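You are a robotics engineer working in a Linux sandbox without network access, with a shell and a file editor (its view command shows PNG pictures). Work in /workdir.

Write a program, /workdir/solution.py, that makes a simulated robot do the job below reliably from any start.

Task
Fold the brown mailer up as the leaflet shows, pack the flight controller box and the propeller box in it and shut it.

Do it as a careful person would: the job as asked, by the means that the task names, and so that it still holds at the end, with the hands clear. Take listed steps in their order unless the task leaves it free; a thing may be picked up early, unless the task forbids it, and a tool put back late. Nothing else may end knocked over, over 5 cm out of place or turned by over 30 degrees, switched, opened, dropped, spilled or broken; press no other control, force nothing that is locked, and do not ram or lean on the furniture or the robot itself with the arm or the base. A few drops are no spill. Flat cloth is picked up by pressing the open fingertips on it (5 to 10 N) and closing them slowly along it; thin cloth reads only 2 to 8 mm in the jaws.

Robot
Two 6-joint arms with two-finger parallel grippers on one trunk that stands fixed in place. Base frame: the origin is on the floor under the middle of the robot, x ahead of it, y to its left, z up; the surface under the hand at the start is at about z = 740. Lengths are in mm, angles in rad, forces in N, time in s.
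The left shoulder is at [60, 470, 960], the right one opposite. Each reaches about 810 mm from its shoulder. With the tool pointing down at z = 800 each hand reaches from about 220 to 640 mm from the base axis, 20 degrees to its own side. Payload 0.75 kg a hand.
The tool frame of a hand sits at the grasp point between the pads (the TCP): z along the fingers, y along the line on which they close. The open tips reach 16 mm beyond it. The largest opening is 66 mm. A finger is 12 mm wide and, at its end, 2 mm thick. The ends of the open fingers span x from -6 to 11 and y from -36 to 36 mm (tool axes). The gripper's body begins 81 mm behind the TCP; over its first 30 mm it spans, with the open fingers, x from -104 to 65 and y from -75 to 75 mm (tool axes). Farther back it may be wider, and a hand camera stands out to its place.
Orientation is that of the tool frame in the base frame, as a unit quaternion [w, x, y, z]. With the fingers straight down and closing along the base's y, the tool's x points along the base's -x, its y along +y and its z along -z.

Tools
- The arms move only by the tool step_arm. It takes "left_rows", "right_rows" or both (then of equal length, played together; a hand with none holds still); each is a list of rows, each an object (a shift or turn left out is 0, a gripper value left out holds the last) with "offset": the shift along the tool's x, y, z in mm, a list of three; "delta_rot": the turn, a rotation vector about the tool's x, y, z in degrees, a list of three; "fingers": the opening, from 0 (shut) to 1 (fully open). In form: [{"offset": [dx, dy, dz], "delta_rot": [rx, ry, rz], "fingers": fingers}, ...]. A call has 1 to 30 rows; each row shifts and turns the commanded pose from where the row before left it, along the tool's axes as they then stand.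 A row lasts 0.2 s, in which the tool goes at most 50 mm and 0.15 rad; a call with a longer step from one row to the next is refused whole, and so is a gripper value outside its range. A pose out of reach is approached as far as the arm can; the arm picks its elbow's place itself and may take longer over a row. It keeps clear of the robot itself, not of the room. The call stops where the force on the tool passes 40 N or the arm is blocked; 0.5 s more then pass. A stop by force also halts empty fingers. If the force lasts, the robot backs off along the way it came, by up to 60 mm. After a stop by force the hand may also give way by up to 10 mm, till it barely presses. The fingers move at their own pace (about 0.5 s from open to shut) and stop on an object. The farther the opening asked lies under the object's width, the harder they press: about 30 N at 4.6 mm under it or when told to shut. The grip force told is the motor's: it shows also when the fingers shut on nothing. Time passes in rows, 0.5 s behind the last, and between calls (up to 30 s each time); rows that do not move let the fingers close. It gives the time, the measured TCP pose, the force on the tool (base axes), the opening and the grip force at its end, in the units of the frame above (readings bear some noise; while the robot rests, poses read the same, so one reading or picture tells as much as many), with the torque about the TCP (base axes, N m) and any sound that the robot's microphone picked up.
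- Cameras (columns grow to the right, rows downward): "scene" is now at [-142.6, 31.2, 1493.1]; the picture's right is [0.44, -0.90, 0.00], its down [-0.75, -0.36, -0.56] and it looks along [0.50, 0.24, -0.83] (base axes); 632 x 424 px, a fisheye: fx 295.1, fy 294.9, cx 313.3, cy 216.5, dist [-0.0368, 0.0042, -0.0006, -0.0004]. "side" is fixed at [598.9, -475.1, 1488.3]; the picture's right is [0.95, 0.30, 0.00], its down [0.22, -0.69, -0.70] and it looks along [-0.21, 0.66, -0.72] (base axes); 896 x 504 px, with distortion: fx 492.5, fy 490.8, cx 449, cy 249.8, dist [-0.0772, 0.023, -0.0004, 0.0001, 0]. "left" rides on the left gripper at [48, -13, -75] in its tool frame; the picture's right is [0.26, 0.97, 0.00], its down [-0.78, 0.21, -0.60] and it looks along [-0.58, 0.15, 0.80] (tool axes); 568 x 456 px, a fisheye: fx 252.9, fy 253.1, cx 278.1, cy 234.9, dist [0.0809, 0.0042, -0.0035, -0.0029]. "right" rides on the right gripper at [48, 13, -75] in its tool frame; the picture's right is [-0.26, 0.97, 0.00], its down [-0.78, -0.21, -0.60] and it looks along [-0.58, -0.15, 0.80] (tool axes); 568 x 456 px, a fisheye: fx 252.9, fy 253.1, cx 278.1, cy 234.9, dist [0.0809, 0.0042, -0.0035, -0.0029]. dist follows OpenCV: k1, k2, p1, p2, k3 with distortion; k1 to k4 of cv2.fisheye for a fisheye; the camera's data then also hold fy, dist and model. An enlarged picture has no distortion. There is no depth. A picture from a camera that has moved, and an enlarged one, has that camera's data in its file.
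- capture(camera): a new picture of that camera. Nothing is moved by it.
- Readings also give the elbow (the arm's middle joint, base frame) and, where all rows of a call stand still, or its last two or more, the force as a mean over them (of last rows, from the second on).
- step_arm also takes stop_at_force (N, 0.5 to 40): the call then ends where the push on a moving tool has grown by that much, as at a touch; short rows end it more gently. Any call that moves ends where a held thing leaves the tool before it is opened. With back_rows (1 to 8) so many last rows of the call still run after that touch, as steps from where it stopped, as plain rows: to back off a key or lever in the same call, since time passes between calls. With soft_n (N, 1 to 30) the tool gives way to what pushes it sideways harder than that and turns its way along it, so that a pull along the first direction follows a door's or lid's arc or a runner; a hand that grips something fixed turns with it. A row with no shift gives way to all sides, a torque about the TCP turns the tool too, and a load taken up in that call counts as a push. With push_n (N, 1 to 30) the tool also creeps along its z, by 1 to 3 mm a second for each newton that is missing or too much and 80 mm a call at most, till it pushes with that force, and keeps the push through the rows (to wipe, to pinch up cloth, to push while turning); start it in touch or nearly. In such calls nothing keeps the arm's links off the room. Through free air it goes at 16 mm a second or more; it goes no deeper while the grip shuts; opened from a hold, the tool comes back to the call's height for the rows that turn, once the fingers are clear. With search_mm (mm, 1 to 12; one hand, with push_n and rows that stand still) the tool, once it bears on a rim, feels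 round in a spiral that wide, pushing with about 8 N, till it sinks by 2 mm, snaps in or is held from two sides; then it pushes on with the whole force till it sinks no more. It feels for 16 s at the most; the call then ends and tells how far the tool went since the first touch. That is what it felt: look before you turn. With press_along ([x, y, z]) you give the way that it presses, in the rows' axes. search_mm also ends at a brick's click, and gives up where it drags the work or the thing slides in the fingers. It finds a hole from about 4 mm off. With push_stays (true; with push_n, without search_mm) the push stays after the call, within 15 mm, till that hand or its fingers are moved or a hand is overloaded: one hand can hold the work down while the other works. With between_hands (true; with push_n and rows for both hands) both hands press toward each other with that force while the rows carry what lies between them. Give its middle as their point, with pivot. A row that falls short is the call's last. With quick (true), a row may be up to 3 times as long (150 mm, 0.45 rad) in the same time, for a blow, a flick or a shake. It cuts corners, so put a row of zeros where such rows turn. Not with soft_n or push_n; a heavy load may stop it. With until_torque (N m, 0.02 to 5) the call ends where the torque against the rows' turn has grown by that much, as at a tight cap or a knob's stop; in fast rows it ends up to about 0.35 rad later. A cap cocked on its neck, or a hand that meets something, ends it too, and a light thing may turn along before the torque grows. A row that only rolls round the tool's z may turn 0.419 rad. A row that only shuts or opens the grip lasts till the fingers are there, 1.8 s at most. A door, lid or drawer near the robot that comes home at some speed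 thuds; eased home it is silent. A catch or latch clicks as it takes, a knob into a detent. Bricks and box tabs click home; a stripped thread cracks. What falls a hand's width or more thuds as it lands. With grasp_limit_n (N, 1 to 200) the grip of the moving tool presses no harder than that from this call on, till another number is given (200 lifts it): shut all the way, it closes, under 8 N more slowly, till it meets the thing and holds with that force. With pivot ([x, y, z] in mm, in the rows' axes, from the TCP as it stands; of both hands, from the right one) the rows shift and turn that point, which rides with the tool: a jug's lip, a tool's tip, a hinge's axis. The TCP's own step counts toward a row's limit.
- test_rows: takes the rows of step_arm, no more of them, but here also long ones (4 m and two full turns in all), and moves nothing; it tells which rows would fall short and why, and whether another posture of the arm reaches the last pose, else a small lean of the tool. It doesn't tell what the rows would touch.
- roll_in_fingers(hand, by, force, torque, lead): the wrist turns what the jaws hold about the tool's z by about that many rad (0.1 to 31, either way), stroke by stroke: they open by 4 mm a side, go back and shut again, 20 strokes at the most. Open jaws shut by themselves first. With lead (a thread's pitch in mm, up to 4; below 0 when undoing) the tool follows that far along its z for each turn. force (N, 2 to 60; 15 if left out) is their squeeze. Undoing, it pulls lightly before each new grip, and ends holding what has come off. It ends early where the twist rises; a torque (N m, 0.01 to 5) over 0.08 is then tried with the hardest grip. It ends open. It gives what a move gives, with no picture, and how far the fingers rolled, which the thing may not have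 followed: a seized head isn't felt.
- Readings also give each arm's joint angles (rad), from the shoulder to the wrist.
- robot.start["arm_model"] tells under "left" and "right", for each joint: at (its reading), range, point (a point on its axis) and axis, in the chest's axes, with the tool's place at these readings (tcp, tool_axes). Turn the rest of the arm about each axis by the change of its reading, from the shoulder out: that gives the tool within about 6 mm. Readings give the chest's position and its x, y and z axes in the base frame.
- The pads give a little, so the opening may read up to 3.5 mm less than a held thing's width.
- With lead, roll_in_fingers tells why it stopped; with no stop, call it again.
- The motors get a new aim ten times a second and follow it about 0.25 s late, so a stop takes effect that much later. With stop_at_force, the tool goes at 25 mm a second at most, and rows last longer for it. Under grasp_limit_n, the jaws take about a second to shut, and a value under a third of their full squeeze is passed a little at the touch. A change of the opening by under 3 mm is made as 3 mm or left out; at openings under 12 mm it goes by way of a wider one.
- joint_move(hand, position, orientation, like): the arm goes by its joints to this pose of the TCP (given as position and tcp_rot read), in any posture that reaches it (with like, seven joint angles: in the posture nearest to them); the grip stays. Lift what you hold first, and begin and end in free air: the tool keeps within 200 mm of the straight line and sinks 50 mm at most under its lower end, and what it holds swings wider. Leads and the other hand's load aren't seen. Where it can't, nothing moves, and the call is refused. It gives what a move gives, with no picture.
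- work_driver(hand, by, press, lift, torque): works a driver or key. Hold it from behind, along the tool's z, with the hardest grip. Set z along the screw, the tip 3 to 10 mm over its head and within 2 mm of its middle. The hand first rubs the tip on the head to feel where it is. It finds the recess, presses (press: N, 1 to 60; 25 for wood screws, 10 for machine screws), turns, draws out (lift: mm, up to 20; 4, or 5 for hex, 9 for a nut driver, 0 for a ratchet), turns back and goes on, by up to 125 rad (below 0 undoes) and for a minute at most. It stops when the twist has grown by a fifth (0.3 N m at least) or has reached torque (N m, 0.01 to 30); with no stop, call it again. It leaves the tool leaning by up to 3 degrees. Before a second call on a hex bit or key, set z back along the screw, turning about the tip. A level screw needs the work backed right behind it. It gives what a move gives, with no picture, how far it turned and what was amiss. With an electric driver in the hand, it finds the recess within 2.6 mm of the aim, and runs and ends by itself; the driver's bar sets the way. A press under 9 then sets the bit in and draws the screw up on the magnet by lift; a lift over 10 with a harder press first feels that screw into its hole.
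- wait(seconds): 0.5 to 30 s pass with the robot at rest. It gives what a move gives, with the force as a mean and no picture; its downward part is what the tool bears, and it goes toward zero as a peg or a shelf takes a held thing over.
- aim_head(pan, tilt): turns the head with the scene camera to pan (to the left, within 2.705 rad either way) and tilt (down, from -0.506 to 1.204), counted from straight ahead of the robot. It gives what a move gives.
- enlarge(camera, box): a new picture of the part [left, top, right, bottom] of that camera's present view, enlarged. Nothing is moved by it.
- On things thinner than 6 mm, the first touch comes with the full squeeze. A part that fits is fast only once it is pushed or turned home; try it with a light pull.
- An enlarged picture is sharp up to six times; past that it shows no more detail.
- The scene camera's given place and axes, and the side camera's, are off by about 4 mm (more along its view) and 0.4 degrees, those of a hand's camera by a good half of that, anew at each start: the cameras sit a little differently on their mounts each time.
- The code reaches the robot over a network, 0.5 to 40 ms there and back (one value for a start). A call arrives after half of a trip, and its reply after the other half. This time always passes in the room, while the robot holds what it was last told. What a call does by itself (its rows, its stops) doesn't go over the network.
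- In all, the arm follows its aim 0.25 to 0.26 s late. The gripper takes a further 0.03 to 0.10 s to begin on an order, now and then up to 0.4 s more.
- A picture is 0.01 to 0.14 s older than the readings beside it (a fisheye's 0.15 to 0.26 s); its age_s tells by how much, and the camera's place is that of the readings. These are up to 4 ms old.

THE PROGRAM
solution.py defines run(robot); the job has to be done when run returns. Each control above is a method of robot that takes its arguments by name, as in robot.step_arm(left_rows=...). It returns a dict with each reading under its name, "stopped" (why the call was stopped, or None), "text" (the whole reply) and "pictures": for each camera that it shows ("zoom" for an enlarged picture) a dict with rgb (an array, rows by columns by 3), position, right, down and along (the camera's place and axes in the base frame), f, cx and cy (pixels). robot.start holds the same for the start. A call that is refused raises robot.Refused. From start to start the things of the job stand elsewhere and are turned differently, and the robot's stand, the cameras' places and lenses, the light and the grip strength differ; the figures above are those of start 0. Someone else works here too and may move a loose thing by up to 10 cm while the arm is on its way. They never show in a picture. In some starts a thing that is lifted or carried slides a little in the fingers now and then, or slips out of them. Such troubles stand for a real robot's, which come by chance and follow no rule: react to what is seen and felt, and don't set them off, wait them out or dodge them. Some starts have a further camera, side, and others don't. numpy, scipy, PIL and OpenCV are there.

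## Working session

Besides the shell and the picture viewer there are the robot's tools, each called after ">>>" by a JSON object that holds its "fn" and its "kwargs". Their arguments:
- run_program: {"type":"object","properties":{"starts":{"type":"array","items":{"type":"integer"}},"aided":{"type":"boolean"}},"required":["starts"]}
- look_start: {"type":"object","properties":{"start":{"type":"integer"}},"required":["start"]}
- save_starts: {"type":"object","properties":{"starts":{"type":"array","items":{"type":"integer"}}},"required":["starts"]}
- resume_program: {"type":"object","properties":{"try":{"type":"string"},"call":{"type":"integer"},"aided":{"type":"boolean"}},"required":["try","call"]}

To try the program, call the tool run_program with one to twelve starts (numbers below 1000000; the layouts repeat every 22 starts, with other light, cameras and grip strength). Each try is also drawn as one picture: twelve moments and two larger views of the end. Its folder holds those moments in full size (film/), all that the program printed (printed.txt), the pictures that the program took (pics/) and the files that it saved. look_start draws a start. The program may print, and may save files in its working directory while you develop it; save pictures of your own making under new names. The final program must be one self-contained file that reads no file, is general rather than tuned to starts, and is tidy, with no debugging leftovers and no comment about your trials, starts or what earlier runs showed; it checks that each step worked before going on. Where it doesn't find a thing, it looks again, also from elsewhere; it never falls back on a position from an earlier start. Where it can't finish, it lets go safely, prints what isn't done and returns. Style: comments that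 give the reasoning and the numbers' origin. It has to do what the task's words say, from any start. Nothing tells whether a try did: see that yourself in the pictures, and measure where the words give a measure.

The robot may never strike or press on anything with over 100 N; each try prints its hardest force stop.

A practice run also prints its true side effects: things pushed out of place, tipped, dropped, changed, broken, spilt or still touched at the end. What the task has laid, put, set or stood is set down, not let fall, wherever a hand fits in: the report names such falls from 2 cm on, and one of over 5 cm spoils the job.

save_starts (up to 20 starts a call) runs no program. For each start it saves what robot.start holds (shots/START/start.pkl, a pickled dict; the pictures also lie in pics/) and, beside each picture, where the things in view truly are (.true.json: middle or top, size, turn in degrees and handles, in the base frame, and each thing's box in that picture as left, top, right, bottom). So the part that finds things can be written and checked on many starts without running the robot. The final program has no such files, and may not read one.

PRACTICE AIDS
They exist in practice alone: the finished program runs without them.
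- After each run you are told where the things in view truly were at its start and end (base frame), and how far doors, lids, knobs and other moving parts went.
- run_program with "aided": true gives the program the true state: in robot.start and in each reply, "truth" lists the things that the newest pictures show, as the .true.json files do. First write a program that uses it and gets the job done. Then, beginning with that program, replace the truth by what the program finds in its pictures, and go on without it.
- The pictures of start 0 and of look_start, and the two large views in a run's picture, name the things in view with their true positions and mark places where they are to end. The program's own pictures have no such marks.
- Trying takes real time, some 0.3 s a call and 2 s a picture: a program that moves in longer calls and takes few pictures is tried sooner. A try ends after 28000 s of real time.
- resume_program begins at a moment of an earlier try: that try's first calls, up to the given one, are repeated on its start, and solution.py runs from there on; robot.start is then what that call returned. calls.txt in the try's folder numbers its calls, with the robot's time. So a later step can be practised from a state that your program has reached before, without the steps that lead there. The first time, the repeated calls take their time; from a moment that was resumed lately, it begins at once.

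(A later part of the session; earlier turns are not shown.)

>>> {"fn": "run_program", "kwargs": {"starts": [7,0,1,13,16,19,20,5], "aided": true}}

```text
start 7: the program ran to its end; ended at 989 s after 485 calls; force stops 8, the hardest at 55 N; side effects: none; picture: runs/048_start7/film.png
truly, at the start (base frame, mm): brown mailer middle [339.0, 153.0, 741.0], turned -92.0 degrees; flight controller box middle [507.0, -133.0, 749.0], turned 0.0 degrees; brown mailer inside top [343.0, 153.0, 743.0], turned -92.0 degrees; propeller box middle [360.0, 479.0, 749.0], turned 1.0 degrees; brown mailer right wall top middle [333.0, -7.0, 741.0], turned to 0.0 degrees (shut 90.0, open 0.0); brown mailer right inner wall middle [331.0, -41.0, 741.0], turned to 0.0 degrees (shut 90.0, open 0.0); brown mailer right outer wall middle [334.0, 28.0, 741.0], turned to -0.0 degrees (shut 90.0, open 0.0); brown mailer left inner wall middle [347.0, 347.0, 741.0], turned to 0.0 degrees (shut 90.0, open 0.0); brown mailer right back ear middle [421.0, 35.0, 741.0], turned to 0.0 degrees (shut 90.0, open 0.0); brown mailer left wall top middle [346.0, 313.0, 741.0], turned to 0.0 degrees (shut 90.0, open 0.0); brown mailer right front ear middle [248.0, 42.0, 741.0], turned to -0.0 degrees (shut 90.0, open 0.0); brown mailer left outer wall middle [344.0, 278.0, 741.0], turned to -0.0 degrees (shut 90.0, open 0.0); brown mailer left back ear middle [431.0, 264.0, 741.0], turned to 0.0 degrees (shut 90.0, open 0.0); brown mailer right lid wing middle [510.0, 41.0, 741.0], turned to 0.0 degrees (shut 90.0, open 0.0); brown mailer left front ear middle [257.0, 272.0, 741.0], turned to -0.0 degrees (shut 90.0, open 0.0); brown mailer back wall middle [427.0, 150.0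, 741.0], turned to -0.0 degrees (shut 90.0, open 0.0)
truly, at the end (base frame, mm): brown mailer middle [427.0, 177.0, 741.0], turned -91.0 degrees; flight controller box middle [425.0, 124.0, 752.0], turned -1.0 degrees; brown mailer inside top [431.0, 177.0, 743.0], turned -91.0 degrees; propeller box middle [428.0, 171.0, 752.0], turned 178.0 degrees; small white pack middle [298.0, -347.0, 749.0], turned -94.0 degrees; small red pack middle [298.0, -295.0, 749.0], turned -87.0 degrees; small red pack middle [378.0, -347.0, 749.0], turned -93.0 degrees; small blue pack middle [378.0, -295.0, 749.0], turned -92.0 degrees; small blue pack middle [298.0, -243.0, 749.0], turned -88.0 degrees; small white pack middle [378.0, -243.0, 749.0], turned -86.0 degrees; brown mailer left wall top middle [429.0, 268.0, 805.0], turned to 80.8 degrees (shut 90.0, open 0.0); pack caddy middle [501.0, -295.0, 745.0], turned -90.0 degrees; brown mailer left front ear middle [397.0, 268.0, 772.0], turned to 89.5 degrees (shut 90.0, open 0.0); brown mailer left outer wall middle [429.0, 271.0, 773.0], turned to 89.6 degrees (shut 90.0, open 0.0); brown mailer left inner wall middle [428.0, 264.0, 775.0], turned to 98.5 degrees (shut 90.0, open 0.0); brown mailer left lid wing middle [429.0, 257.0, 780.0], turned to 95.4 degrees (shut 90.0, open 0.0)
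truly, parts that move: brown mailer right wall top turns from 90 (shut) to 0 (open) degrees: 0 at the start, 0 to 98.1 on the way, 82.8 at the end; brown mailer right inner wall turns from 90 (shut) to 0 (open) degrees: 0 at the start, -0.1 to 102 on the way, 96.7 at the end; brown mailer right outer wall turns from 90 (shut) to 0 (open) degrees: -0 at the start, -0.1 to 89.7 on the way, 89.6 at the end; brown mailer left inner wall turns from 90 (shut) to 0 (open) degrees: 0 at the start, -0.1 to 110.8 on the way, 98.5 at the end; brown mailer right back ear turns from 90 (shut) to 0 (open) degrees: 0 at the start, -11.4 to 172 on the way, 89.5 at the end; brown mailer left wall top turns from 90 (shut) to 0 (open) degrees: 0 at the start, 0 to 83.1 on the way, 80.8 at the end; brown mailer right front ear turns from 90 (shut) to 0 (open) degrees: -0 at the start, -39.6 to 172 on the way, 89.5 at the end; brown mailer left outer wall turns from 90 (shut) to 0 (open) degrees: -0 at the start, -2.6 to 90.4 on the way, 89.6 at the end
moving the propeller box: the propeller box is not in the fingers

start 0: the program ran to its end; ended at 680 s after 321 calls; force stops 2, the hardest at 42 N; side effects: none; picture: runs/048_start0/film.png
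truly, at the start (base frame, mm): brown mailer middle [330.0, 68.0, 741.0], turned -88.0 degrees; flight controller box middle [538.0, -115.0, 749.0], turned 69.0 degrees; brown mailer inside top [334.0, 69.0, 743.0], turned -88.0 degrees; propeller box middle [361.0, 431.0, 749.0], turned -167.0 degrees; brown mailer right front ear middle [248.0, -50.0, 741.0], turned to -0.0 degrees (shut 90.0, open 0.0); brown mailer left inner wall middle [321.0, 262.0, 741.0], turned to 0.0 degrees (shut 90.0, open 0.0); brown mailer right outer wall middle [335.0, -56.0, 741.0], turned to -0.0 degrees (shut 90.0, open 0.0); brown mailer left wall top middle [323.0, 228.0, 741.0], turned to 0.0 degrees (shut 90.0, open 0.0); brown mailer right wall top middle [336.0, -91.0, 741.0], turned to 0.0 degrees (shut 90.0, open 0.0); brown mailer left outer wall middle [324.0, 193.0, 741.0], turned to -0.0 degrees (shut 90.0, open 0.0); brown mailer left back ear middle [411.0, 187.0, 741.0], turned to 0.0 degrees (shut 90.0, open 0.0); brown mailer right inner wall middle [338.0, -126.0, 741.0], turned to 0.0 degrees (shut 90.0, open 0.0); brown mailer front wall middle [242.0, 65.0, 741.0], turned to -0.0 degrees (shut 90.0, open 0.0); brown mailer right back ear middle [421.0, -43.0, 741.0], turned to 0.0 degrees (shut 90.0, open 0.0); brown mailer left front ear middle [238.0, 179.0, 741.0], turned to -0.0 degrees (shut 90.0, open 0.0); brown mailer left lid wing middle [500.0, 181.0, 741.0], turned to 0.0 degrees (shut 90.0, open 0.0)
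truly, at the end (base frame, mm): brown mailer middle [366.0, 68.0, 741.0], turned -97.0 degrees; flight controller box middle [569.0, -125.0, 749.0], turned 0.0 degrees; brown mailer inside top [370.0, 68.0, 743.0], turned -97.0 degrees; propeller box middle [397.0, 505.0, 749.0], turned -124.0 degrees; small red pack middle [298.0, -295.0, 749.0], turned -87.0 degrees; small white pack middle [298.0, -347.0, 749.0], turned -94.0 degrees; small blue pack middle [378.0, -295.0, 749.0], turned -92.0 degrees; small red pack middle [378.0, -347.0, 749.0], turned -93.0 degrees; small blue pack middle [298.0, -243.0, 749.0], turned -88.0 degrees; small white pack middle [378.0, -243.0, 749.0], turned -86.0 degrees; pack caddy middle [501.0, -295.0, 745.0], turned -90.0 degrees; brown mailer right inner wall middle [344.0, -125.0, 742.0], turned to -0.1 degrees (shut 90.0, open 0.0); brown mailer right lid wing middle [442.0, -47.0, 855.0], turned to 1.2 degrees (shut 90.0, open 0.0); brown mailer right wall top middle [348.0, -91.0, 742.0], turned to 0.6 degrees (shut 90.0, open 0.0); brown mailer left wall top middle [382.0, 200.0, 795.0], turned to 37.0 degrees (shut 90.0, open 0.0); brown mailer right outer wall middle [352.0, -56.0, 742.0], turned to 0.1 degrees (shut 90.0, open 0.0)
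truly, parts that move: brown mailer right front ear turns from 90 (shut) to 0 (open) degrees: -0 at the start, -41.9 to 172 on the way, 94.9 at the end; brown mailer left inner wall turns from 90 (shut) to 0 (open) degrees: 0 at the start, 0 to 116.7 on the way, 69.6 at the end; brown mailer right outer wall turns from 90 (shut) to 0 (open) degrees: -0 at the start, -0.1 to 1 on the way, 0.1 at the end; brown mailer left wall top turns from 90 (shut) to 0 (open) degrees: 0 at the start, -0.2 to 79.5 on the way, 37 at the end; brown mailer right wall top turns from 90 (shut) to 0 (open) degrees: 0 at the start, 0 to 0.9 on the way, 0.6 at the end; brown mailer left outer wall turns from 90 (shut) to 0 (open) degrees: -0 at the start, -3.1 to 91.1 on the way, 90.9 at the end; brown mailer left back ear turns from 90 (shut) to 0 (open) degrees: 0 at the start, -18.5 to 170.6 on the way, 92.3 at the end; brown mailer right inner wall turns from 90 (shut) to 0 (open) degrees: 0 at the start, -0.1 to 0 on the way, -0.1 at the end
locking the left side wall: the tabs did not click
locking the left side wall: the tabs did not click
locking the left side wall: stopped in row 11 (left hand): the force on the tool passed its limit at 40 N (the readings are from after the stop); the commanded pose is now the measured one
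locking the left side wall: stopped in row 11 (left hand): the force on the tool passed its limit at 42 N (the readings are from after the stop); the commanded pose is now the measured one

start 1: the program ran to its end; ended at 453 s after 253 calls; force stops 0; side effects: none; picture: runs/048_start1/film.png
truly, at the start (base frame, mm): brown mailer middle [406.0, 91.0, 741.0], turned -28.0 degrees; flight controller box middle [396.0, -130.0, 749.0], turned 136.0 degrees; brown mailer inside top [407.0, 95.0, 743.0], turned -28.0 degrees; propeller box middle [310.0, 434.0, 749.0], turned 49.0 degrees; brown mailer left lid wing middle [393.0, 295.0, 741.0], turned to 0.0 degrees (shut 90.0, open 0.0); brown mailer left back ear middle [344.0, 221.0, 741.0], turned to 0.0 degrees (shut 90.0, open 0.0); brown mailer lid middle [486.0, 246.0, 741.0], turned to -0.0 degrees (shut 90.0, open 0.0); brown mailer back wall middle [446.0, 169.0, 741.0], turned to -0.0 degrees (shut 90.0, open 0.0); brown mailer tuck flap middle [525.0, 319.0, 741.0], turned to -0.0 degrees (shut 90.0, open 0.0); brown mailer left outer wall middle [295.0, 149.0, 741.0], turned to -0.0 degrees (shut 90.0, open 0.0); brown mailer left wall top middle [264.0, 165.0, 741.0], turned to 0.0 degrees (shut 90.0, open 0.0); brown mailer left inner wall middle [234.0, 181.0, 741.0], turned to 0.0 degrees (shut 90.0, open 0.0); brown mailer right lid wing middle [580.0, 197.0, 741.0], turned to 0.0 degrees (shut 90.0, open 0.0); brown mailer front wall middle [365.0, 13.0, 741.0], turned to 0.0 degrees (shut 90.0, open 0.0); brown mailer left front ear middle [263.0, 68.0, 741.0], turned to -0.0 degrees (shut 90.0, open 0.0); brown mailer right back ear middle [548.0, 115.0, 741.0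], turned to 0.0 degrees (shut 90.0, open 0.0)
truly, at the end (base frame, mm): brown mailer middle [353.0, 81.0, 742.0], turned -91.0 degrees; flight controller box middle [562.0, -122.0, 749.0], turned -179.0 degrees; brown mailer inside top [357.0, 81.0, 743.0], turned -91.0 degrees; propeller box middle [392.0, 507.0, 749.0], turned 56.0 degrees; small blue pack middle [328.0, -295.0, 749.0], turned -92.0 degrees; small red pack middle [328.0, -347.0, 749.0], turned -93.0 degrees; small red pack middle [248.0, -295.0, 749.0], turned -87.0 degrees; small white pack middle [328.0, -243.0, 749.0], turned -86.0 degrees; small white pack middle [248.0, -347.0, 749.0], turned -94.0 degrees; small blue pack middle [248.0, -243.0, 749.0], turned -88.0 degrees; pack caddy middle [451.0, -295.0, 745.0], turned -90.0 degrees; brown mailer right inner wall middle [349.0, -113.0, 742.0], turned to 0.0 degrees (shut 90.0, open 0.0); brown mailer left inner wall middle [357.0, 276.0, 742.0], turned to 0.0 degrees (shut 90.0, open 0.0); brown mailer right wall top middle [349.0, -78.0, 742.0], turned to 0.7 degrees (shut 90.0, open 0.0); brown mailer left wall top middle [356.0, 241.0, 742.0], turned to 0.4 degrees (shut 90.0, open 0.0); brown mailer right outer wall middle [350.0, -43.0, 742.0], turned to 0.0 degrees (shut 90.0, open 0.0)
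truly, parts that move: brown mailer left lid wing turns from 90 (shut) to 0 (open) degrees: 0 at the start, 0 to 63.3 on the way, 31.8 at the end; brown mailer left back ear turns from 90 (shut) to 0 (open) degrees: 0 at the start, 0 to 0.1 on the way, 0.1 at the end; brown mailer lid turns from 90 (shut) to 0 (open) degrees: -0 at the start, -0 to 0.1 on the way, 0 at the end; brown mailer back wall turns from 90 (shut) to 0 (open) degrees: -0 at the start, -0.1 to -0 on the way, -0.1 at the end; brown mailer tuck flap turns from 90 (shut) to 0 (open) degrees: -0 at the start, -0 to 0.1 on the way, 0.1 at the end; brown mailer left outer wall turns from 90 (shut) to 0 (open) degrees: -0 at the start, -0.1 to 0.3 on the way, 0 at the end; brown mailer left wall top turns from 90 (shut) to 0 (open) degrees: 0 at the start, -0.1 to 0.5 on the way, 0.4 at the end; brown mailer left inner wall turns from 90 (shut) to 0 (open) degrees: 0 at the start, 0 to 0 on the way, 0 at the end
raising the back wall: the holding hand did not come down on the card
raising the back wall: the holding hand did not come down on the card
raising the back wall: the holding hand did not come down on the card

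start 13: the program ran to its end; ended at 486 s after 219 calls; force stops 0; side effects: none; picture: runs/048_start13/film.png
truly, at the start (base frame, mm): brown mailer middle [352.0, 108.0, 741.0], turned -111.0 degrees; flight controller box middle [400.0, -145.0, 749.0], turned 100.0 degrees; brown mailer inside top [355.0, 107.0, 743.0], turned -111.0 degrees; propeller box middle [335.0, 379.0, 749.0], turned -175.0 degrees; brown mailer right outer wall middle [307.0, -9.0, 741.0], turned to -0.0 degrees (shut 90.0, open 0.0); brown mailer left inner wall middle [420.0, 290.0, 741.0], turned to 0.0 degrees (shut 90.0, open 0.0); brown mailer right wall top middle [295.0, -41.0, 741.0], turned to 0.0 degrees (shut 90.0, open 0.0); brown mailer left wall top middle [408.0, 258.0, 741.0], turned to 0.0 degrees (shut 90.0, open 0.0); brown mailer right front ear middle [230.0, 31.0, 741.0], turned to -0.0 degrees (shut 90.0, open 0.0); brown mailer right inner wall middle [283.0, -73.0, 741.0], turned to 0.0 degrees (shut 90.0, open 0.0); brown mailer left outer wall middle [396.0, 225.0, 741.0], turned to -0.0 degrees (shut 90.0, open 0.0); brown mailer right back ear middle [392.0, -30.0, 741.0], turned to 0.0 degrees (shut 90.0, open 0.0); brown mailer left front ear middle [311.0, 246.0, 741.0], turned to -0.0 degrees (shut 90.0, open 0.0); brown mailer front wall middle [270.0, 139.0, 741.0], turned to 0.0 degrees (shut 90.0, open 0.0); brown mailer left back ear middle [473.0, 185.0, 741.0], turned to 0.0 degrees (shut 90.0, open 0.0); brown mailer back wall middle [434.0, 77.0, 741.0], turned to -0.0 degrees (shut 90.0, open 0.0)
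truly, at the end (base frame, mm): brown mailer middle [367.0, 81.0, 742.0], turned -95.0 degrees; flight controller box middle [566.0, -129.0, 749.0], turned 180.0 degrees; brown mailer inside top [371.0, 81.0, 743.0], turned -95.0 degrees; propeller box middle [392.0, 499.0, 749.0], turned 56.0 degrees; brown mailer left inner wall middle [383.0, 274.0, 742.0], turned to 0.1 degrees (shut 90.0, open 0.0); brown mailer right inner wall middle [351.0, -113.0, 742.0], turned to -0.0 degrees (shut 90.0, open 0.0); brown mailer left wall top middle [380.0, 240.0, 742.0], turned to 1.0 degrees (shut 90.0, open 0.0); brown mailer left lid wing middle [455.0, 178.0, 857.0], turned to 17.1 degrees (shut 90.0, open 0.0); small white pack middle [378.0, -243.0, 749.0], turned -86.0 degrees; brown mailer right wall top middle [354.0, -78.0, 742.0], turned to 0.7 degrees (shut 90.0, open 0.0); small blue pack middle [298.0, -243.0, 749.0], turned -88.0 degrees; brown mailer right lid wing middle [444.0, -31.0, 855.0], turned to 1.4 degrees (shut 90.0, open 0.0); brown mailer left outer wall middle [377.0, 205.0, 742.0], turned to -0.0 degrees (shut 90.0, open 0.0); brown mailer right front ear middle [292.0, -27.0, 772.0], turned to -20.4 degrees (shut 90.0, open 0.0); brown mailer right outer wall middle [357.0, -44.0, 742.0], turned to 0.0 degrees (shut 90.0, open 0.0); brown mailer left back ear middle [409.0, 166.0, 774.0], turned to 93.5 degrees (shut 90.0, open 0.0)
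truly, parts that move: brown mailer right outer wall turns from 90 (shut) to 0 (open) degrees: -0 at the start, -0.1 to 0.2 on the way, 0 at the end; brown mailer left inner wall turns from 90 (shut) to 0 (open) degrees: 0 at the start, 0 to 0.1 on the way, 0.1 at the end; brown mailer right wall top turns from 90 (shut) to 0 (open) degrees: 0 at the start, 0 to 0.8 on the way, 0.7 at the end; brown mailer left wall top turns from 90 (shut) to 0 (open) degrees: 0 at the start, 0 to 1 on the way, 1 at the end; brown mailer right front ear turns from 90 (shut) to 0 (open) degrees: -0 at the start, -40.4 to -0 on the way, -20.4 at the end; brown mailer right inner wall turns from 90 (shut) to 0 (open) degrees: 0 at the start, 0 to 0.1 on the way, -0 at the end; brown mailer left outer wall turns from 90 (shut) to 0 (open) degrees: -0 at the start, -0.8 to 0.2 on the way, -0 at the end; brown mailer right back ear turns from 90 (shut) to 0 (open) degrees: 0 at the start, -15.1 to 172 on the way, 94.1 at the end

start 16: the program ran to its end; ended at 825 s after 404 calls; force stops 0; side effects: none; picture: runs/048_start16/film.png
truly, at the start (base frame, mm): brown mailer middle [372.0, 79.0, 741.0], turned -61.0 degrees; flight controller box middle [295.0, -166.0, 749.0], turned -104.0 degrees; brown mailer inside top [375.0, 81.0, 743.0], turned -61.0 degrees; propeller box middle [341.0, 465.0, 749.0], turned 19.0 degrees; brown mailer left lid wing middle [473.0, 256.0, 741.0], turned to 0.0 degrees (shut 90.0, open 0.0); brown mailer front wall middle [295.0, 36.0, 741.0], turned to 0.0 degrees (shut 90.0, open 0.0); brown mailer right front ear middle [352.0, -64.0, 741.0], turned to -0.0 degrees (shut 90.0, open 0.0); brown mailer left back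 ear middle [391.0, 222.0, 741.0], turned to 0.0 degrees (shut 90.0, open 0.0); brown mailer right outer wall middle [433.0, -30.0, 741.0], turned to -0.0 degrees (shut 90.0, open 0.0); brown mailer left front ear middle [240.0, 137.0, 741.0], turned to -0.0 degrees (shut 90.0, open 0.0); brown mailer lid middle [524.0, 164.0, 741.0], turned to -0.0 degrees (shut 90.0, open 0.0); brown mailer right wall top middle [450.0, -60.0, 741.0], turned to 0.0 degrees (shut 90.0, open 0.0); brown mailer tuck flap middle [596.0, 205.0, 741.0], turned to -0.0 degrees (shut 90.0, open 0.0); brown mailer left inner wall middle [277.0, 248.0, 741.0], turned to 0.0 degrees (shut 90.0, open 0.0); brown mailer left wall top middle [293.0, 218.0, 741.0], turned to 0.0 degrees (shut 90.0, open 0.0); brown mailer right inner wall middle [466.0, -90.0, 741.0], turned to 0.0 degrees (shut 90.0, open 0.0)
truly, at the end (base frame, mm): brown mailer middle [377.0, 91.0, 741.0], turned -95.0 degrees; flight controller box middle [567.0, -123.0, 749.0], turned -180.0 degrees; brown mailer inside top [381.0, 90.0, 743.0], turned -95.0 degrees; propeller box middle [394.0, 506.0, 749.0], turned 55.0 degrees; small red pack middle [298.0, -295.0, 749.0], turned -87.0 degrees; small white pack middle [298.0, -347.0, 749.0], turned -94.0 degrees; small blue pack middle [378.0, -295.0, 749.0], turned -92.0 degrees; small red pack middle [378.0, -347.0, 749.0], turned -93.0 degrees; small blue pack middle [298.0, -243.0, 749.0], turned -88.0 degrees; small white pack middle [378.0, -243.0, 749.0], turned -86.0 degrees; pack caddy middle [501.0, -295.0, 745.0], turned -90.0 degrees; brown mailer right inner wall middle [359.0, -102.0, 742.0], turned to -0.2 degrees (shut 90.0, open 0.0); brown mailer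 right lid wing middle [454.0, -22.0, 854.0], turned to 0.9 degrees (shut 90.0, open 0.0); brown mailer right wall top middle [362.0, -68.0, 742.0], turned to 0.3 degrees (shut 90.0, open 0.0); brown mailer left lid wing middle [467.0, 187.0, 857.0], turned to 15.8 degrees (shut 90.0, open 0.0); brown mailer left wall top middle [385.0, 181.0, 805.0], turned to 75.3 degrees (shut 90.0, open 0.0)
truly, parts that move: brown mailer left lid wing turns from 90 (shut) to 0 (open) degrees: 0 at the start, 0 to 24.9 on the way, 15.8 at the end; brown mailer front wall turns from 90 (shut) to 0 (open) degrees: 0 at the start, 0 to 150.4 on the way, 88.3 at the end; brown mailer right front ear turns from 90 (shut) to 0 (open) degrees: -0 at the start, -42.5 to 172 on the way, 94.8 at the end; brown mailer left back ear turns from 90 (shut) to 0 (open) degrees: 0 at the start, -26.4 to 169.9 on the way, 89.5 at the end; brown mailer right outer wall turns from 90 (shut) to 0 (open) degrees: -0 at the start, -0.1 to 1.2 on the way, 0.4 at the end; brown mailer left front ear turns from 90 (shut) to 0 (open) degrees: -0 at the start, -35.6 to 172 on the way, 89.5 at the end; brown mailer lid turns from 90 (shut) to 0 (open) degrees: -0 at the start, -38.5 to 7.1 on the way, -17.5 at the end; brown mailer right wall top turns from 90 (shut) to 0 (open) degrees: 0 at the start, 0 to 1.3 on the way, 0.3 at the end
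moving the propeller box: the propeller box is not in the fingers
locking the left side wall: the tabs did not click
locking the left side wall: the tabs did not click
locking the left side wall: the tabs did not click
locking the left side wall: the tabs did not click

start 19: the program ran to its end; ended at 960 s after 476 calls; force stops 0; side effects: none; picture: runs/048_start19/film.png
truly, at the start (base frame, mm): brown mailer middle [328.0, 109.0, 741.0], turned -121.0 degrees; flight controller box middle [388.0, -170.0, 749.0], turned -22.0 degrees; brown mailer inside top [331.0, 107.0, 743.0], turned -121.0 degrees; propeller box middle [324.0, 376.0, 749.0], turned -22.0 degrees; brown mailer left front ear middle [313.0, 252.0, 741.0], turned to -0.0 degrees (shut 90.0, open 0.0); brown mailer left wall top middle [410.0, 246.0, 741.0], turned to 0.0 degrees (shut 90.0, open 0.0); brown mailer left outer wall middle [392.0, 216.0, 741.0], turned to -0.0 degrees (shut 90.0, open 0.0); brown mailer left inner wall middle [428.0, 276.0, 741.0], turned to 0.0 degrees (shut 90.0, open 0.0); brown mailer right outer wall middle [263.0, 2.0, 741.0], turned to -0.0 degrees (shut 90.0, open 0.0); brown mailer right wall top middle [245.0, -28.0, 741.0], turned to 0.0 degrees (shut 90.0, open 0.0); brown mailer right back ear middle [343.0, -34.0, 741.0], turned to 0.0 degrees (shut 90.0, open 0.0); brown mailer front wall middle [252.0, 154.0, 741.0], turned to 0.0 degrees (shut 90.0, open 0.0); brown mailer right inner wall middle [228.0, -57.0, 741.0], turned to 0.0 degrees (shut 90.0, open 0.0); brown mailer left back ear middle [461.0, 163.0, 741.0], turned to 0.0 degrees (shut 90.0, open 0.0); brown mailer right front ear middle [194.0,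 55.0, 741.0], turned to -0.0 degrees (shut 90.0, open 0.0); brown mailer back wall middle [403.0, 64.0, 741.0], turned to -0.0 degrees (shut 90.0, open 0.0)
truly, at the end (base frame, mm): brown mailer middle [357.0, 83.0, 741.0], turned -93.0 degrees; flight controller box middle [359.0, 52.0, 752.0], turned -3.0 degrees; brown mailer inside top [361.0, 83.0, 743.0], turned -93.0 degrees; propeller box middle [360.0, 118.0, 752.0], turned 178.0 degrees; small blue pack middle [328.0, -295.0, 749.0], turned -92.0 degrees; small red pack middle [328.0, -347.0, 749.0], turned -93.0 degrees; small red pack middle [248.0, -295.0, 749.0], turned -87.0 degrees; small white pack middle [248.0, -347.0, 749.0], turned -94.0 degrees; small white pack middle [328.0, -243.0, 749.0], turned -86.0 degrees; small blue pack middle [248.0, -243.0, 749.0], turned -88.0 degrees; pack caddy middle [451.0, -295.0, 745.0], turned -90.0 degrees; brown mailer right lid wing middle [420.0, 1.0, 864.0], turned to 97.3 degrees (shut 90.0, open 0.0); brown mailer left lid wing middle [427.0, 158.0, 864.0], turned to 97.4 degrees (shut 90.0, open 0.0); brown mailer left wall top middle [361.0, 173.0, 805.0], turned to 82.0 degrees (shut 90.0, open 0.0); brown mailer right wall top middle [353.0, -7.0, 805.0], turned to 82.5 degrees (shut 90.0, open 0.0); brown mailer left outer wall middle [362.0, 176.0, 773.0], turned to 89.6 degrees (shut 90.0, open 0.0)
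truly, parts that move: brown mailer left front ear turns from 90 (shut) to 0 (open) degrees: -0 at the start, -36.9 to 172 on the way, 89.5 at the end; brown mailer left wall top turns from 90 (shut) to 0 (open) degrees: 0 at the start, -0.4 to 99 on the way, 82 at the end; brown mailer left outer wall turns from 90 (shut) to 0 (open) degrees: -0 at the start, -1.7 to 90.5 on the way, 89.6 at the end; brown mailer left inner wall turns from 90 (shut) to 0 (open) degrees: 0 at the start, 0 to 105.8 on the way, 97.3 at the end; brown mailer right outer wall turns from 90 (shut) to 0 (open) degrees: -0 at the start, -0.1 to 90.5 on the way, 89.6 at the end; brown mailer right wall top turns from 90 (shut) to 0 (open) degrees: 0 at the start, -0.1 to 98.7 on the way, 82.5 at the end; brown mailer right back ear turns from 90 (shut) to 0 (open) degrees: 0 at the start, -76 to 169.2 on the way, 89.5 at the end; brown mailer front wall turns from 90 (shut) to 0 (open) degrees: 0 at the start, 0 to 150.3 on the way, 89.5 at the end
shutting the lid: the left hand cannot reach [415. 319. 940.]
shutting the lid: the left hand cannot reach [415. 319. 940.]
shutting the lid: the left hand cannot reach [416. 319. 940.]

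start 20: the program ran to its end; ended at 961 s after 451 calls; force stops 0; side effects: none; picture: runs/048_start20/film.png
truly, at the start (base frame, mm): brown mailer middle [407.0, 248.0, 741.0], turned -168.0 degrees; flight controller box middle [350.0, -111.0, 749.0], turned -147.0 degrees; brown mailer inside top [407.0, 244.0, 743.0], turned -168.0 degrees; propeller box middle [356.0, 465.0, 749.0], turned -125.0 degrees; brown mailer right lid wing middle [341.0, 55.0, 741.0], turned to 0.0 degrees (shut 90.0, open 0.0); brown mailer right back ear middle [313.0, 139.0, 741.0], turned to 0.0 degrees (shut 90.0, open 0.0); brown mailer lid middle [444.0, 78.0, 741.0], turned to -0.0 degrees (shut 90.0, open 0.0); brown mailer front wall middle [388.0, 334.0, 741.0], turned to 0.0 degrees (shut 90.0, open 0.0); brown mailer tuck flap middle [462.0, -3.0, 741.0], turned to -0.0 degrees (shut 90.0, open 0.0); brown mailer right wall top middle [250.0, 214.0, 741.0], turned to 0.0 degrees (shut 90.0, open 0.0); brown mailer right inner wall middle [217.0, 207.0, 741.0], turned to 0.0 degrees (shut 90.0, open 0.0); brown mailer right outer wall middle [284.0, 221.0, 741.0], turned to -0.0 degrees (shut 90.0, open 0.0); brown mailer back wall middle [426.0, 162.0, 741.0], turned to -0.0 degrees (shut 90.0, open 0.0); brown mailer right front ear middle [276.0, 308.0, 741.0], turned to -0.0 degrees (shut 90.0, open 0.0); brown mailer left front ear middle [500.0, 358.0, 741.0], turned to -0.0 degrees (shut 90.0, open 0.0); small blue pack middle [248.0, -243.0, 749.0], turned -88.0 degrees
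truly, at the end (base frame, mm): brown mailer middle [374.0, 81.0, 741.0], turned -99.0 degrees; flight controller box middle [369.0, 51.0, 752.0], turned 171.0 degrees; brown mailer inside top [378.0, 80.0, 743.0], turned -99.0 degrees; propeller box middle [383.0, 115.0, 752.0], turned 170.0 degrees; small blue pack middle [328.0, -295.0, 749.0], turned -92.0 degrees; small red pack middle [328.0, -347.0, 749.0], turned -93.0 degrees; small red pack middle [248.0, -295.0, 749.0], turned -87.0 degrees; small white pack middle [248.0, -347.0, 749.0], turned -94.0 degrees; small white pack middle [328.0, -243.0, 749.0], turned -86.0 degrees; small blue pack middle [248.0, -243.0, 749.0], turned -88.0 degrees; pack caddy middle [451.0, -295.0, 745.0], turned -90.0 degrees; brown mailer right wall top middle [360.0, -8.0, 805.0], turned to 81.1 degrees (shut 90.0, open 0.0); brown mailer left wall top middle [388.0, 170.0, 805.0], turned to 79.5 degrees (shut 90.0, open 0.0); brown mailer right outer wall middle [359.0, -12.0, 773.0], turned to 89.6 degrees (shut 90.0, open 0.0); brown mailer left front ear middle [356.0, 175.0, 772.0], turned to 89.5 degrees (shut 90.0, open 0.0); brown mailer right back ear middle [390.0, -13.0, 771.0], turned to 89.5 degrees (shut 90.0, open 0.0)
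truly, parts that move: brown mailer right lid wing turns from 90 (shut) to 0 (open) degrees: 0 at the start, 0 to 172 on the way, 95.1 at the end; brown mailer right back ear turns from 90 (shut) to 0 (open) degrees: 0 at the start, -10.4 to 172 on the way, 89.5 at the end; brown mailer lid turns from 90 (shut) to 0 (open) degrees: -0 at the start, -36 to 91.3 on the way, 91.2 at the end; brown mailer front wall turns from 90 (shut) to 0 (open) degrees: 0 at the start, 0 to 150.3 on the way, 89.2 at the end; brown mailer tuck flap turns from 90 (shut) to 0 (open) degrees: -0 at the start, -0 to 133.5 on the way, 88.4 at the end; brown mailer right wall top turns from 90 (shut) to 0 (open) degrees: 0 at the start, 0 to 98.8 on the way, 81.1 at the end; brown mailer right inner wall turns from 90 (shut) to 0 (open) degrees: 0 at the start, -0.1 to 111 on the way, 98.1 at the end; brown mailer right outer wall turns from 90 (shut) to 0 (open) degrees: -0 at the start, -0.1 to 90.5 on the way, 89.6 at the end

start 5: the program ran to its end; ended at 1064 s after 511 calls; force stops 1, the hardest at 40 N; side effects: none; picture: runs/048_start5/film.png
truly, at the start (base frame, mm): brown mailer middle [362.0, 214.0, 741.0], turned -67.0 degrees; flight controller box middle [316.0, -116.0, 749.0], turned 43.0 degrees; brown mailer inside top [365.0, 216.0, 743.0], turned -67.0 degrees; propeller box middle [320.0, 500.0, 749.0], turned -87.0 degrees; brown mailer right front ear middle [327.0, 74.0, 741.0], turned to -0.0 degrees (shut 90.0, open 0.0); brown mailer front wall middle [281.0, 180.0, 741.0], turned to 0.0 degrees (shut 90.0, open 0.0); brown mailer right outer wall middle [411.0, 99.0, 741.0], turned to -0.0 degrees (shut 90.0, open 0.0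); brown mailer right wall top middle [424.0, 67.0, 741.0], turned to 0.0 degrees (shut 90.0, open 0.0); brown mailer right inner wall middle [438.0, 35.0, 741.0], turned to 0.0 degrees (shut 90.0, open 0.0); brown mailer left back ear middle [396.0, 354.0, 741.0], turned to 0.0 degrees (shut 90.0, open 0.0); brown mailer left inner wall middle [286.0, 393.0, 741.0], turned to 0.0 degrees (shut 90.0, open 0.0); brown mailer left wall top middle [299.0, 361.0, 741.0], turned to 0.0 degrees (shut 90.0, open 0.0); brown mailer left lid wing middle [481.0, 379.0, 741.0], turned to 0.0 degrees (shut 90.0, open 0.0); brown mailer left outer wall middle [313.0, 329.0, 741.0], turned to -0.0 degrees (shut 90.0, open 0.0); brown mailer right back ear middle [486.0, 142.0, 741.0], turned to 0.0 degrees (shut 90.0, open 0.0); small blue pack middle [298.0, -193.0, 749.0], turned -88.0 degrees
truly, at the end (base frame, mm): brown mailer middle [377.0, 88.0, 741.0], turned -97.0 degrees; flight controller box middle [375.0, 61.0, 752.0], turned -6.0 degrees; brown mailer inside top [381.0, 87.0, 743.0], turned -97.0 degrees; propeller box middle [382.0, 125.0, 752.0], turned 171.0 degrees; small white pack middle [298.0, -297.0, 749.0], turned -94.0 degrees; small red pack middle [378.0, -297.0, 749.0], turned -93.0 degrees; small red pack middle [298.0, -245.0, 749.0], turned -87.0 degrees; small blue pack middle [378.0, -245.0, 749.0], turned -92.0 degrees; small blue pack middle [298.0, -193.0, 749.0], turned -88.0 degrees; small white pack middle [383.0, -181.0, 749.0], turned -88.0 degrees; pack caddy middle [501.0, -245.0, 745.0], turned -90.0 degrees; brown mailer right wall top middle [366.0, -2.0, 805.0], turned to 81.6 degrees (shut 90.0, open 0.0); brown mailer left wall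 top middle [388.0, 177.0, 805.0], turned to 80.1 degrees (shut 90.0, open 0.0); brown mailer left front ear middle [356.0, 181.0, 772.0], turned to 89.5 degrees (shut 90.0, open 0.0); brown mailer right outer wall middle [366.0, -5.0, 773.0], turned to 89.6 degrees (shut 90.0, open 0.0); brown mailer left outer wall middle [388.0, 180.0, 773.0], turned to 89.6 degrees (shut 90.0, open 0.0)
truly, parts that move: brown mailer right front ear turns from 90 (shut) to 0 (open) degrees: -0 at the start, -41.6 to 172 on the way, 89.5 at the end; brown mailer front wall turns from 90 (shut) to 0 (open) degrees: 0 at the start, 0 to 150.2 on the way, 89.2 at the end; brown mailer right outer wall turns from 90 (shut) to 0 (open) degrees: -0 at the start, -0.1 to 90.5 on the way, 89.6 at the end; brown mailer right wall top turns from 90 (shut) to 0 (open) degrees: 0 at the start, -0.7 to 98.9 on the way, 81.6 at the end; brown mailer right inner wall turns from 90 (shut) to 0 (open) degrees: 0 at the start, 0 to 110.6 on the way, 97.7 at the end; brown mailer left back ear turns from 90 (shut) to 0 (open) degrees: 0 at the start, -27.9 to 169.7 on the way, 89.5 at the end; brown mailer left inner wall turns from 90 (shut) to 0 (open) degrees: 0 at the start, 0 to 112.2 on the way, 99.2 at the end; brown mailer left wall top turns from 90 (shut) to 0 (open) degrees: 0 at the start, -0.3 to 91.3 on the way, 80.1 at the end
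raising the front wall: the right hand cannot reach [414.  55. 744.]
```

```bash
cd /workdir; for s in 7 20 5; do echo "=== $s"; grep -v '^  File\|^    \|^Traceback\|^$\|^lag\|^box\|^carry\|^hold\|^edge' runs/048_start$s/log.txt | grep '==\|--\|SNAG\|STOP\|SHORT\|end\|ERR\|Trouble' | cut -c1-200; done
```

```text
=== 7
== stage survey call 32 t51 real 68
-- flight controller box False 0
-- flight controller box False 1
-- propeller box False 0
SNAG the propeller box is not in the fingers
-- propeller box False 1
-- propeller box False 2
-- flight controller box False 0
== stage make_room call 101 t164 real 210
-- raising the back wall 0
== stage back call 141 t249 real 330
-- raising the front wall 0
== stage front call 176 t329 real 441
== stage raise_walls call 176 t329 real 441
-- folding the left ears in 0
-- folding the right ears in 0
  SHORT call 201 ["right hand out of reach, approached as far as the arm can: row 10 (row 10: the arm would meet the robot's body; short by 6.0 mm and 0.0 rad)"]
== stage fold_ears call 213 t438 real 581
-- locking the left side wall 0
  STOP call 236 stopped in row 7 (left hand): the held thing left the tool; the commanded pose is now the measured one
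== stage roll_left call 246 t505 real 682
-- locking the right side wall 0
  STOP call 269 stopped in row 7 (right hand): the held thing left the tool; the commanded pose is now the measured one
== stage roll_right call 279 t573 real 802
== stage roll_sides call 279 t573 real 802
-- flight controller box True 0
-- propeller box True 0
== stage pack_both call 332 t671 real 912
-- folding the flap and the right wing 0
-- folding the flap and the left wing 0
== stage fold_lid_parts call 378 t775 real 1097
-- shutting the lid 0
-- shutting the lid 1
  STOP call 401 stopped in row 1 (left hand): the force on the tool passed its limit at 44 N (the readings are from after the stop); the commanded pose is now the measured one
SNAG stopped in row 1 (left hand): the force on the tool passed its limit at 44 N (the readings are from after the stop); the commanded pose is now the measured one
  SHORT call 415 ["left hand out of reach, approached as far as the arm can: row 1 (row 1: the arm can't take that pose from this posture; short by 0.0 mm and 0.07 rad)"]
  STOP call 420 stopped in row 6 (left hand): the force on the tool passed its limit at 55 N (the readings are from after the stop); the commanded pose is now the measured one
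SNAG stopped in row 6 (left hand): the force on the tool passed its limit at 55 N (the readings are from after the stop); the commanded pose is now the measured one
  STOP call 428 stopped in row 5 (left hand): the force on the tool passed its limit at 43 N (the readings are from after the stop); the commanded pose is now the measured one
SNAG stopped in row 5 (left hand): the force on the tool passed its limit at 43 N (the readings are from after the stop); the commanded pose is now the measured one
  STOP call 436 stopped in row 5 (left hand): the force on the tool passed its limit at 41 N (the readings are from after the stop); the commanded pose is now the measured one
SNAG stopped in row 5 (left hand): the force on the tool passed its limit at 41 N (the readings are from after the stop); the commanded pose is now the measured one
  STOP call 444 stopped in row 5 (left hand): the force on the tool passed its limit at 41 N (the readings are from after the stop); the commanded pose is now the measured one
SNAG stopped in row 5 (left hand): the force on the tool passed its limit at 41 N (the readings are from after the stop); the commanded pose is now the measured one
  STOP call 452 stopped in row 5 (left hand): the force on the tool passed its limit at 40 N (the readings are from after the stop); the commanded pose is now the measured one
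SNAG stopped in row 5 (left hand): the force on the tool passed its limit at 40 N (the readings are from after the stop); the commanded pose is now the measured one
  STOP call 461 stopped in row 1 (left hand): the force on the tool passed its limit at 44 N (the readings are from after the stop); the commanded pose is now the measured one
SNAG stopped in row 1 (left hand): the force on the tool passed its limit at 44 N (the readings are from after the stop); the commanded pose is now the measured one
  STOP call 470 stopped in row 1 (left hand): the force on the tool passed its limit at 42 N (the readings are from after the stop); the commanded pose is now the measured one
SNAG stopped in row 1 (left hand): the force on the tool passed its limit at 42 N (the readings are from after the stop); the commanded pose is now the measured one
  SHORT call 481 ["left hand out of reach, approached as far as the arm can: row 1 (row 1: the arm can't take that pose from this posture; short by 0.0 mm and 0.07 rad)"]
<run_path>.Trouble: the mailer does not slide into reach
[ERR] M[427.0, 177.0, 741.0] y-91.0 t0 LW=95  | l [ 299 -108 239] e[0 0 0] F[ 0 0 -2] g66
=== 20
== stage survey call 32 t51 real 67
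-- flight controller box False 0
-- flight controller box False 1
-- propeller box False 0
-- propeller box False 1
-- flight controller box False 0
== stage make_room call 110 t205 real 279
-- raising the back wall 0
== stage back call 157 t302 real 412
-- raising the front wall 0
== stage front call 192 t383 real 525
== stage raise_walls call 192 t383 real 525
-- folding the left ears in 0
-- folding the right ears in 0
  SHORT call 217 ["right hand out of reach, approached as far as the arm can: row 10 (row 10: the arm would meet the robot's body; short by 8.0 mm and 0.0 rad)"]
== stage fold_ears call 229 t493 real 672
-- locking the left side wall 0
== stage roll_left call 265 t565 real 792
-- locking the right side wall 0
  STOP call 288 stopped in row 7 (right hand): the held thing left the tool; the commanded pose is now the measured one
== stage roll_right call 298 t635 real 911
== stage roll_sides call 298 t635 real 911
-- flight controller box True 0
-- propeller box True 0
== stage pack_both call 351 t732 real 1022
-- folding the flap and the right wing 0
-- folding the flap and the right wing 1
-- folding the flap and the right wing 2
-- folding the flap and the left wing 0
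== stage fold_lid_parts call 429 t897 real 1315
-- shutting the lid 0
[end] M[374.0, 81.0, 741.0] y-99.0 t0  
== stage shut call 451 t960 real 1403
=== 5
== stage survey call 32 t51 real 69
-- flight controller box False 0
-- flight controller box False 1
SNAG the right hand cannot reach [ 334. -115.  750.]
  STOP call 60 stopped in row 3 (right hand): the force on the tool passed its limit at 40 N (the readings are from after the stop); the commanded pose is now the measured one
-- propeller box False 0
-- propeller box False 1
-- flight controller box False 0
== stage make_room call 135 t238 real 324
-- raising the back wall 0
== stage back call 189 t343 real 473
-- raising the front wall 0
SNAG the right hand cannot reach [414.  55. 744.]
-- raising the front wall 1
== stage front call 279 t532 real 729
== stage raise_walls call 279 t532 real 729
-- folding the left ears in 0
-- folding the right ears in 0
== stage fold_ears call 316 t644 real 900
-- locking the left side wall 0
  STOP call 339 stopped in row 7 (left hand): the held thing left the tool; the commanded pose is now the measured one
== stage roll_left call 349 t711 real 1012
-- locking the right side wall 0
  STOP call 372 stopped in row 7 (right hand): the held thing left the tool; the commanded pose is now the measured one
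== stage roll_right call 382 t781 real 1137
== stage roll_sides call 382 t781 real 1137
-- flight controller box True 0
-- propeller box True 0
== stage pack_both call 427 t864 real 1241
-- folding the flap and the right wing 0
-- folding the flap and the right wing 1
-- folding the flap and the left wing 0
== stage fold_lid_parts call 489 t1000 real 1495
-- shutting the lid 0
[end] M[377.0, 88.0, 741.0] y-97.0 t0  
== stage shut call 511 t1064 real 1587
```

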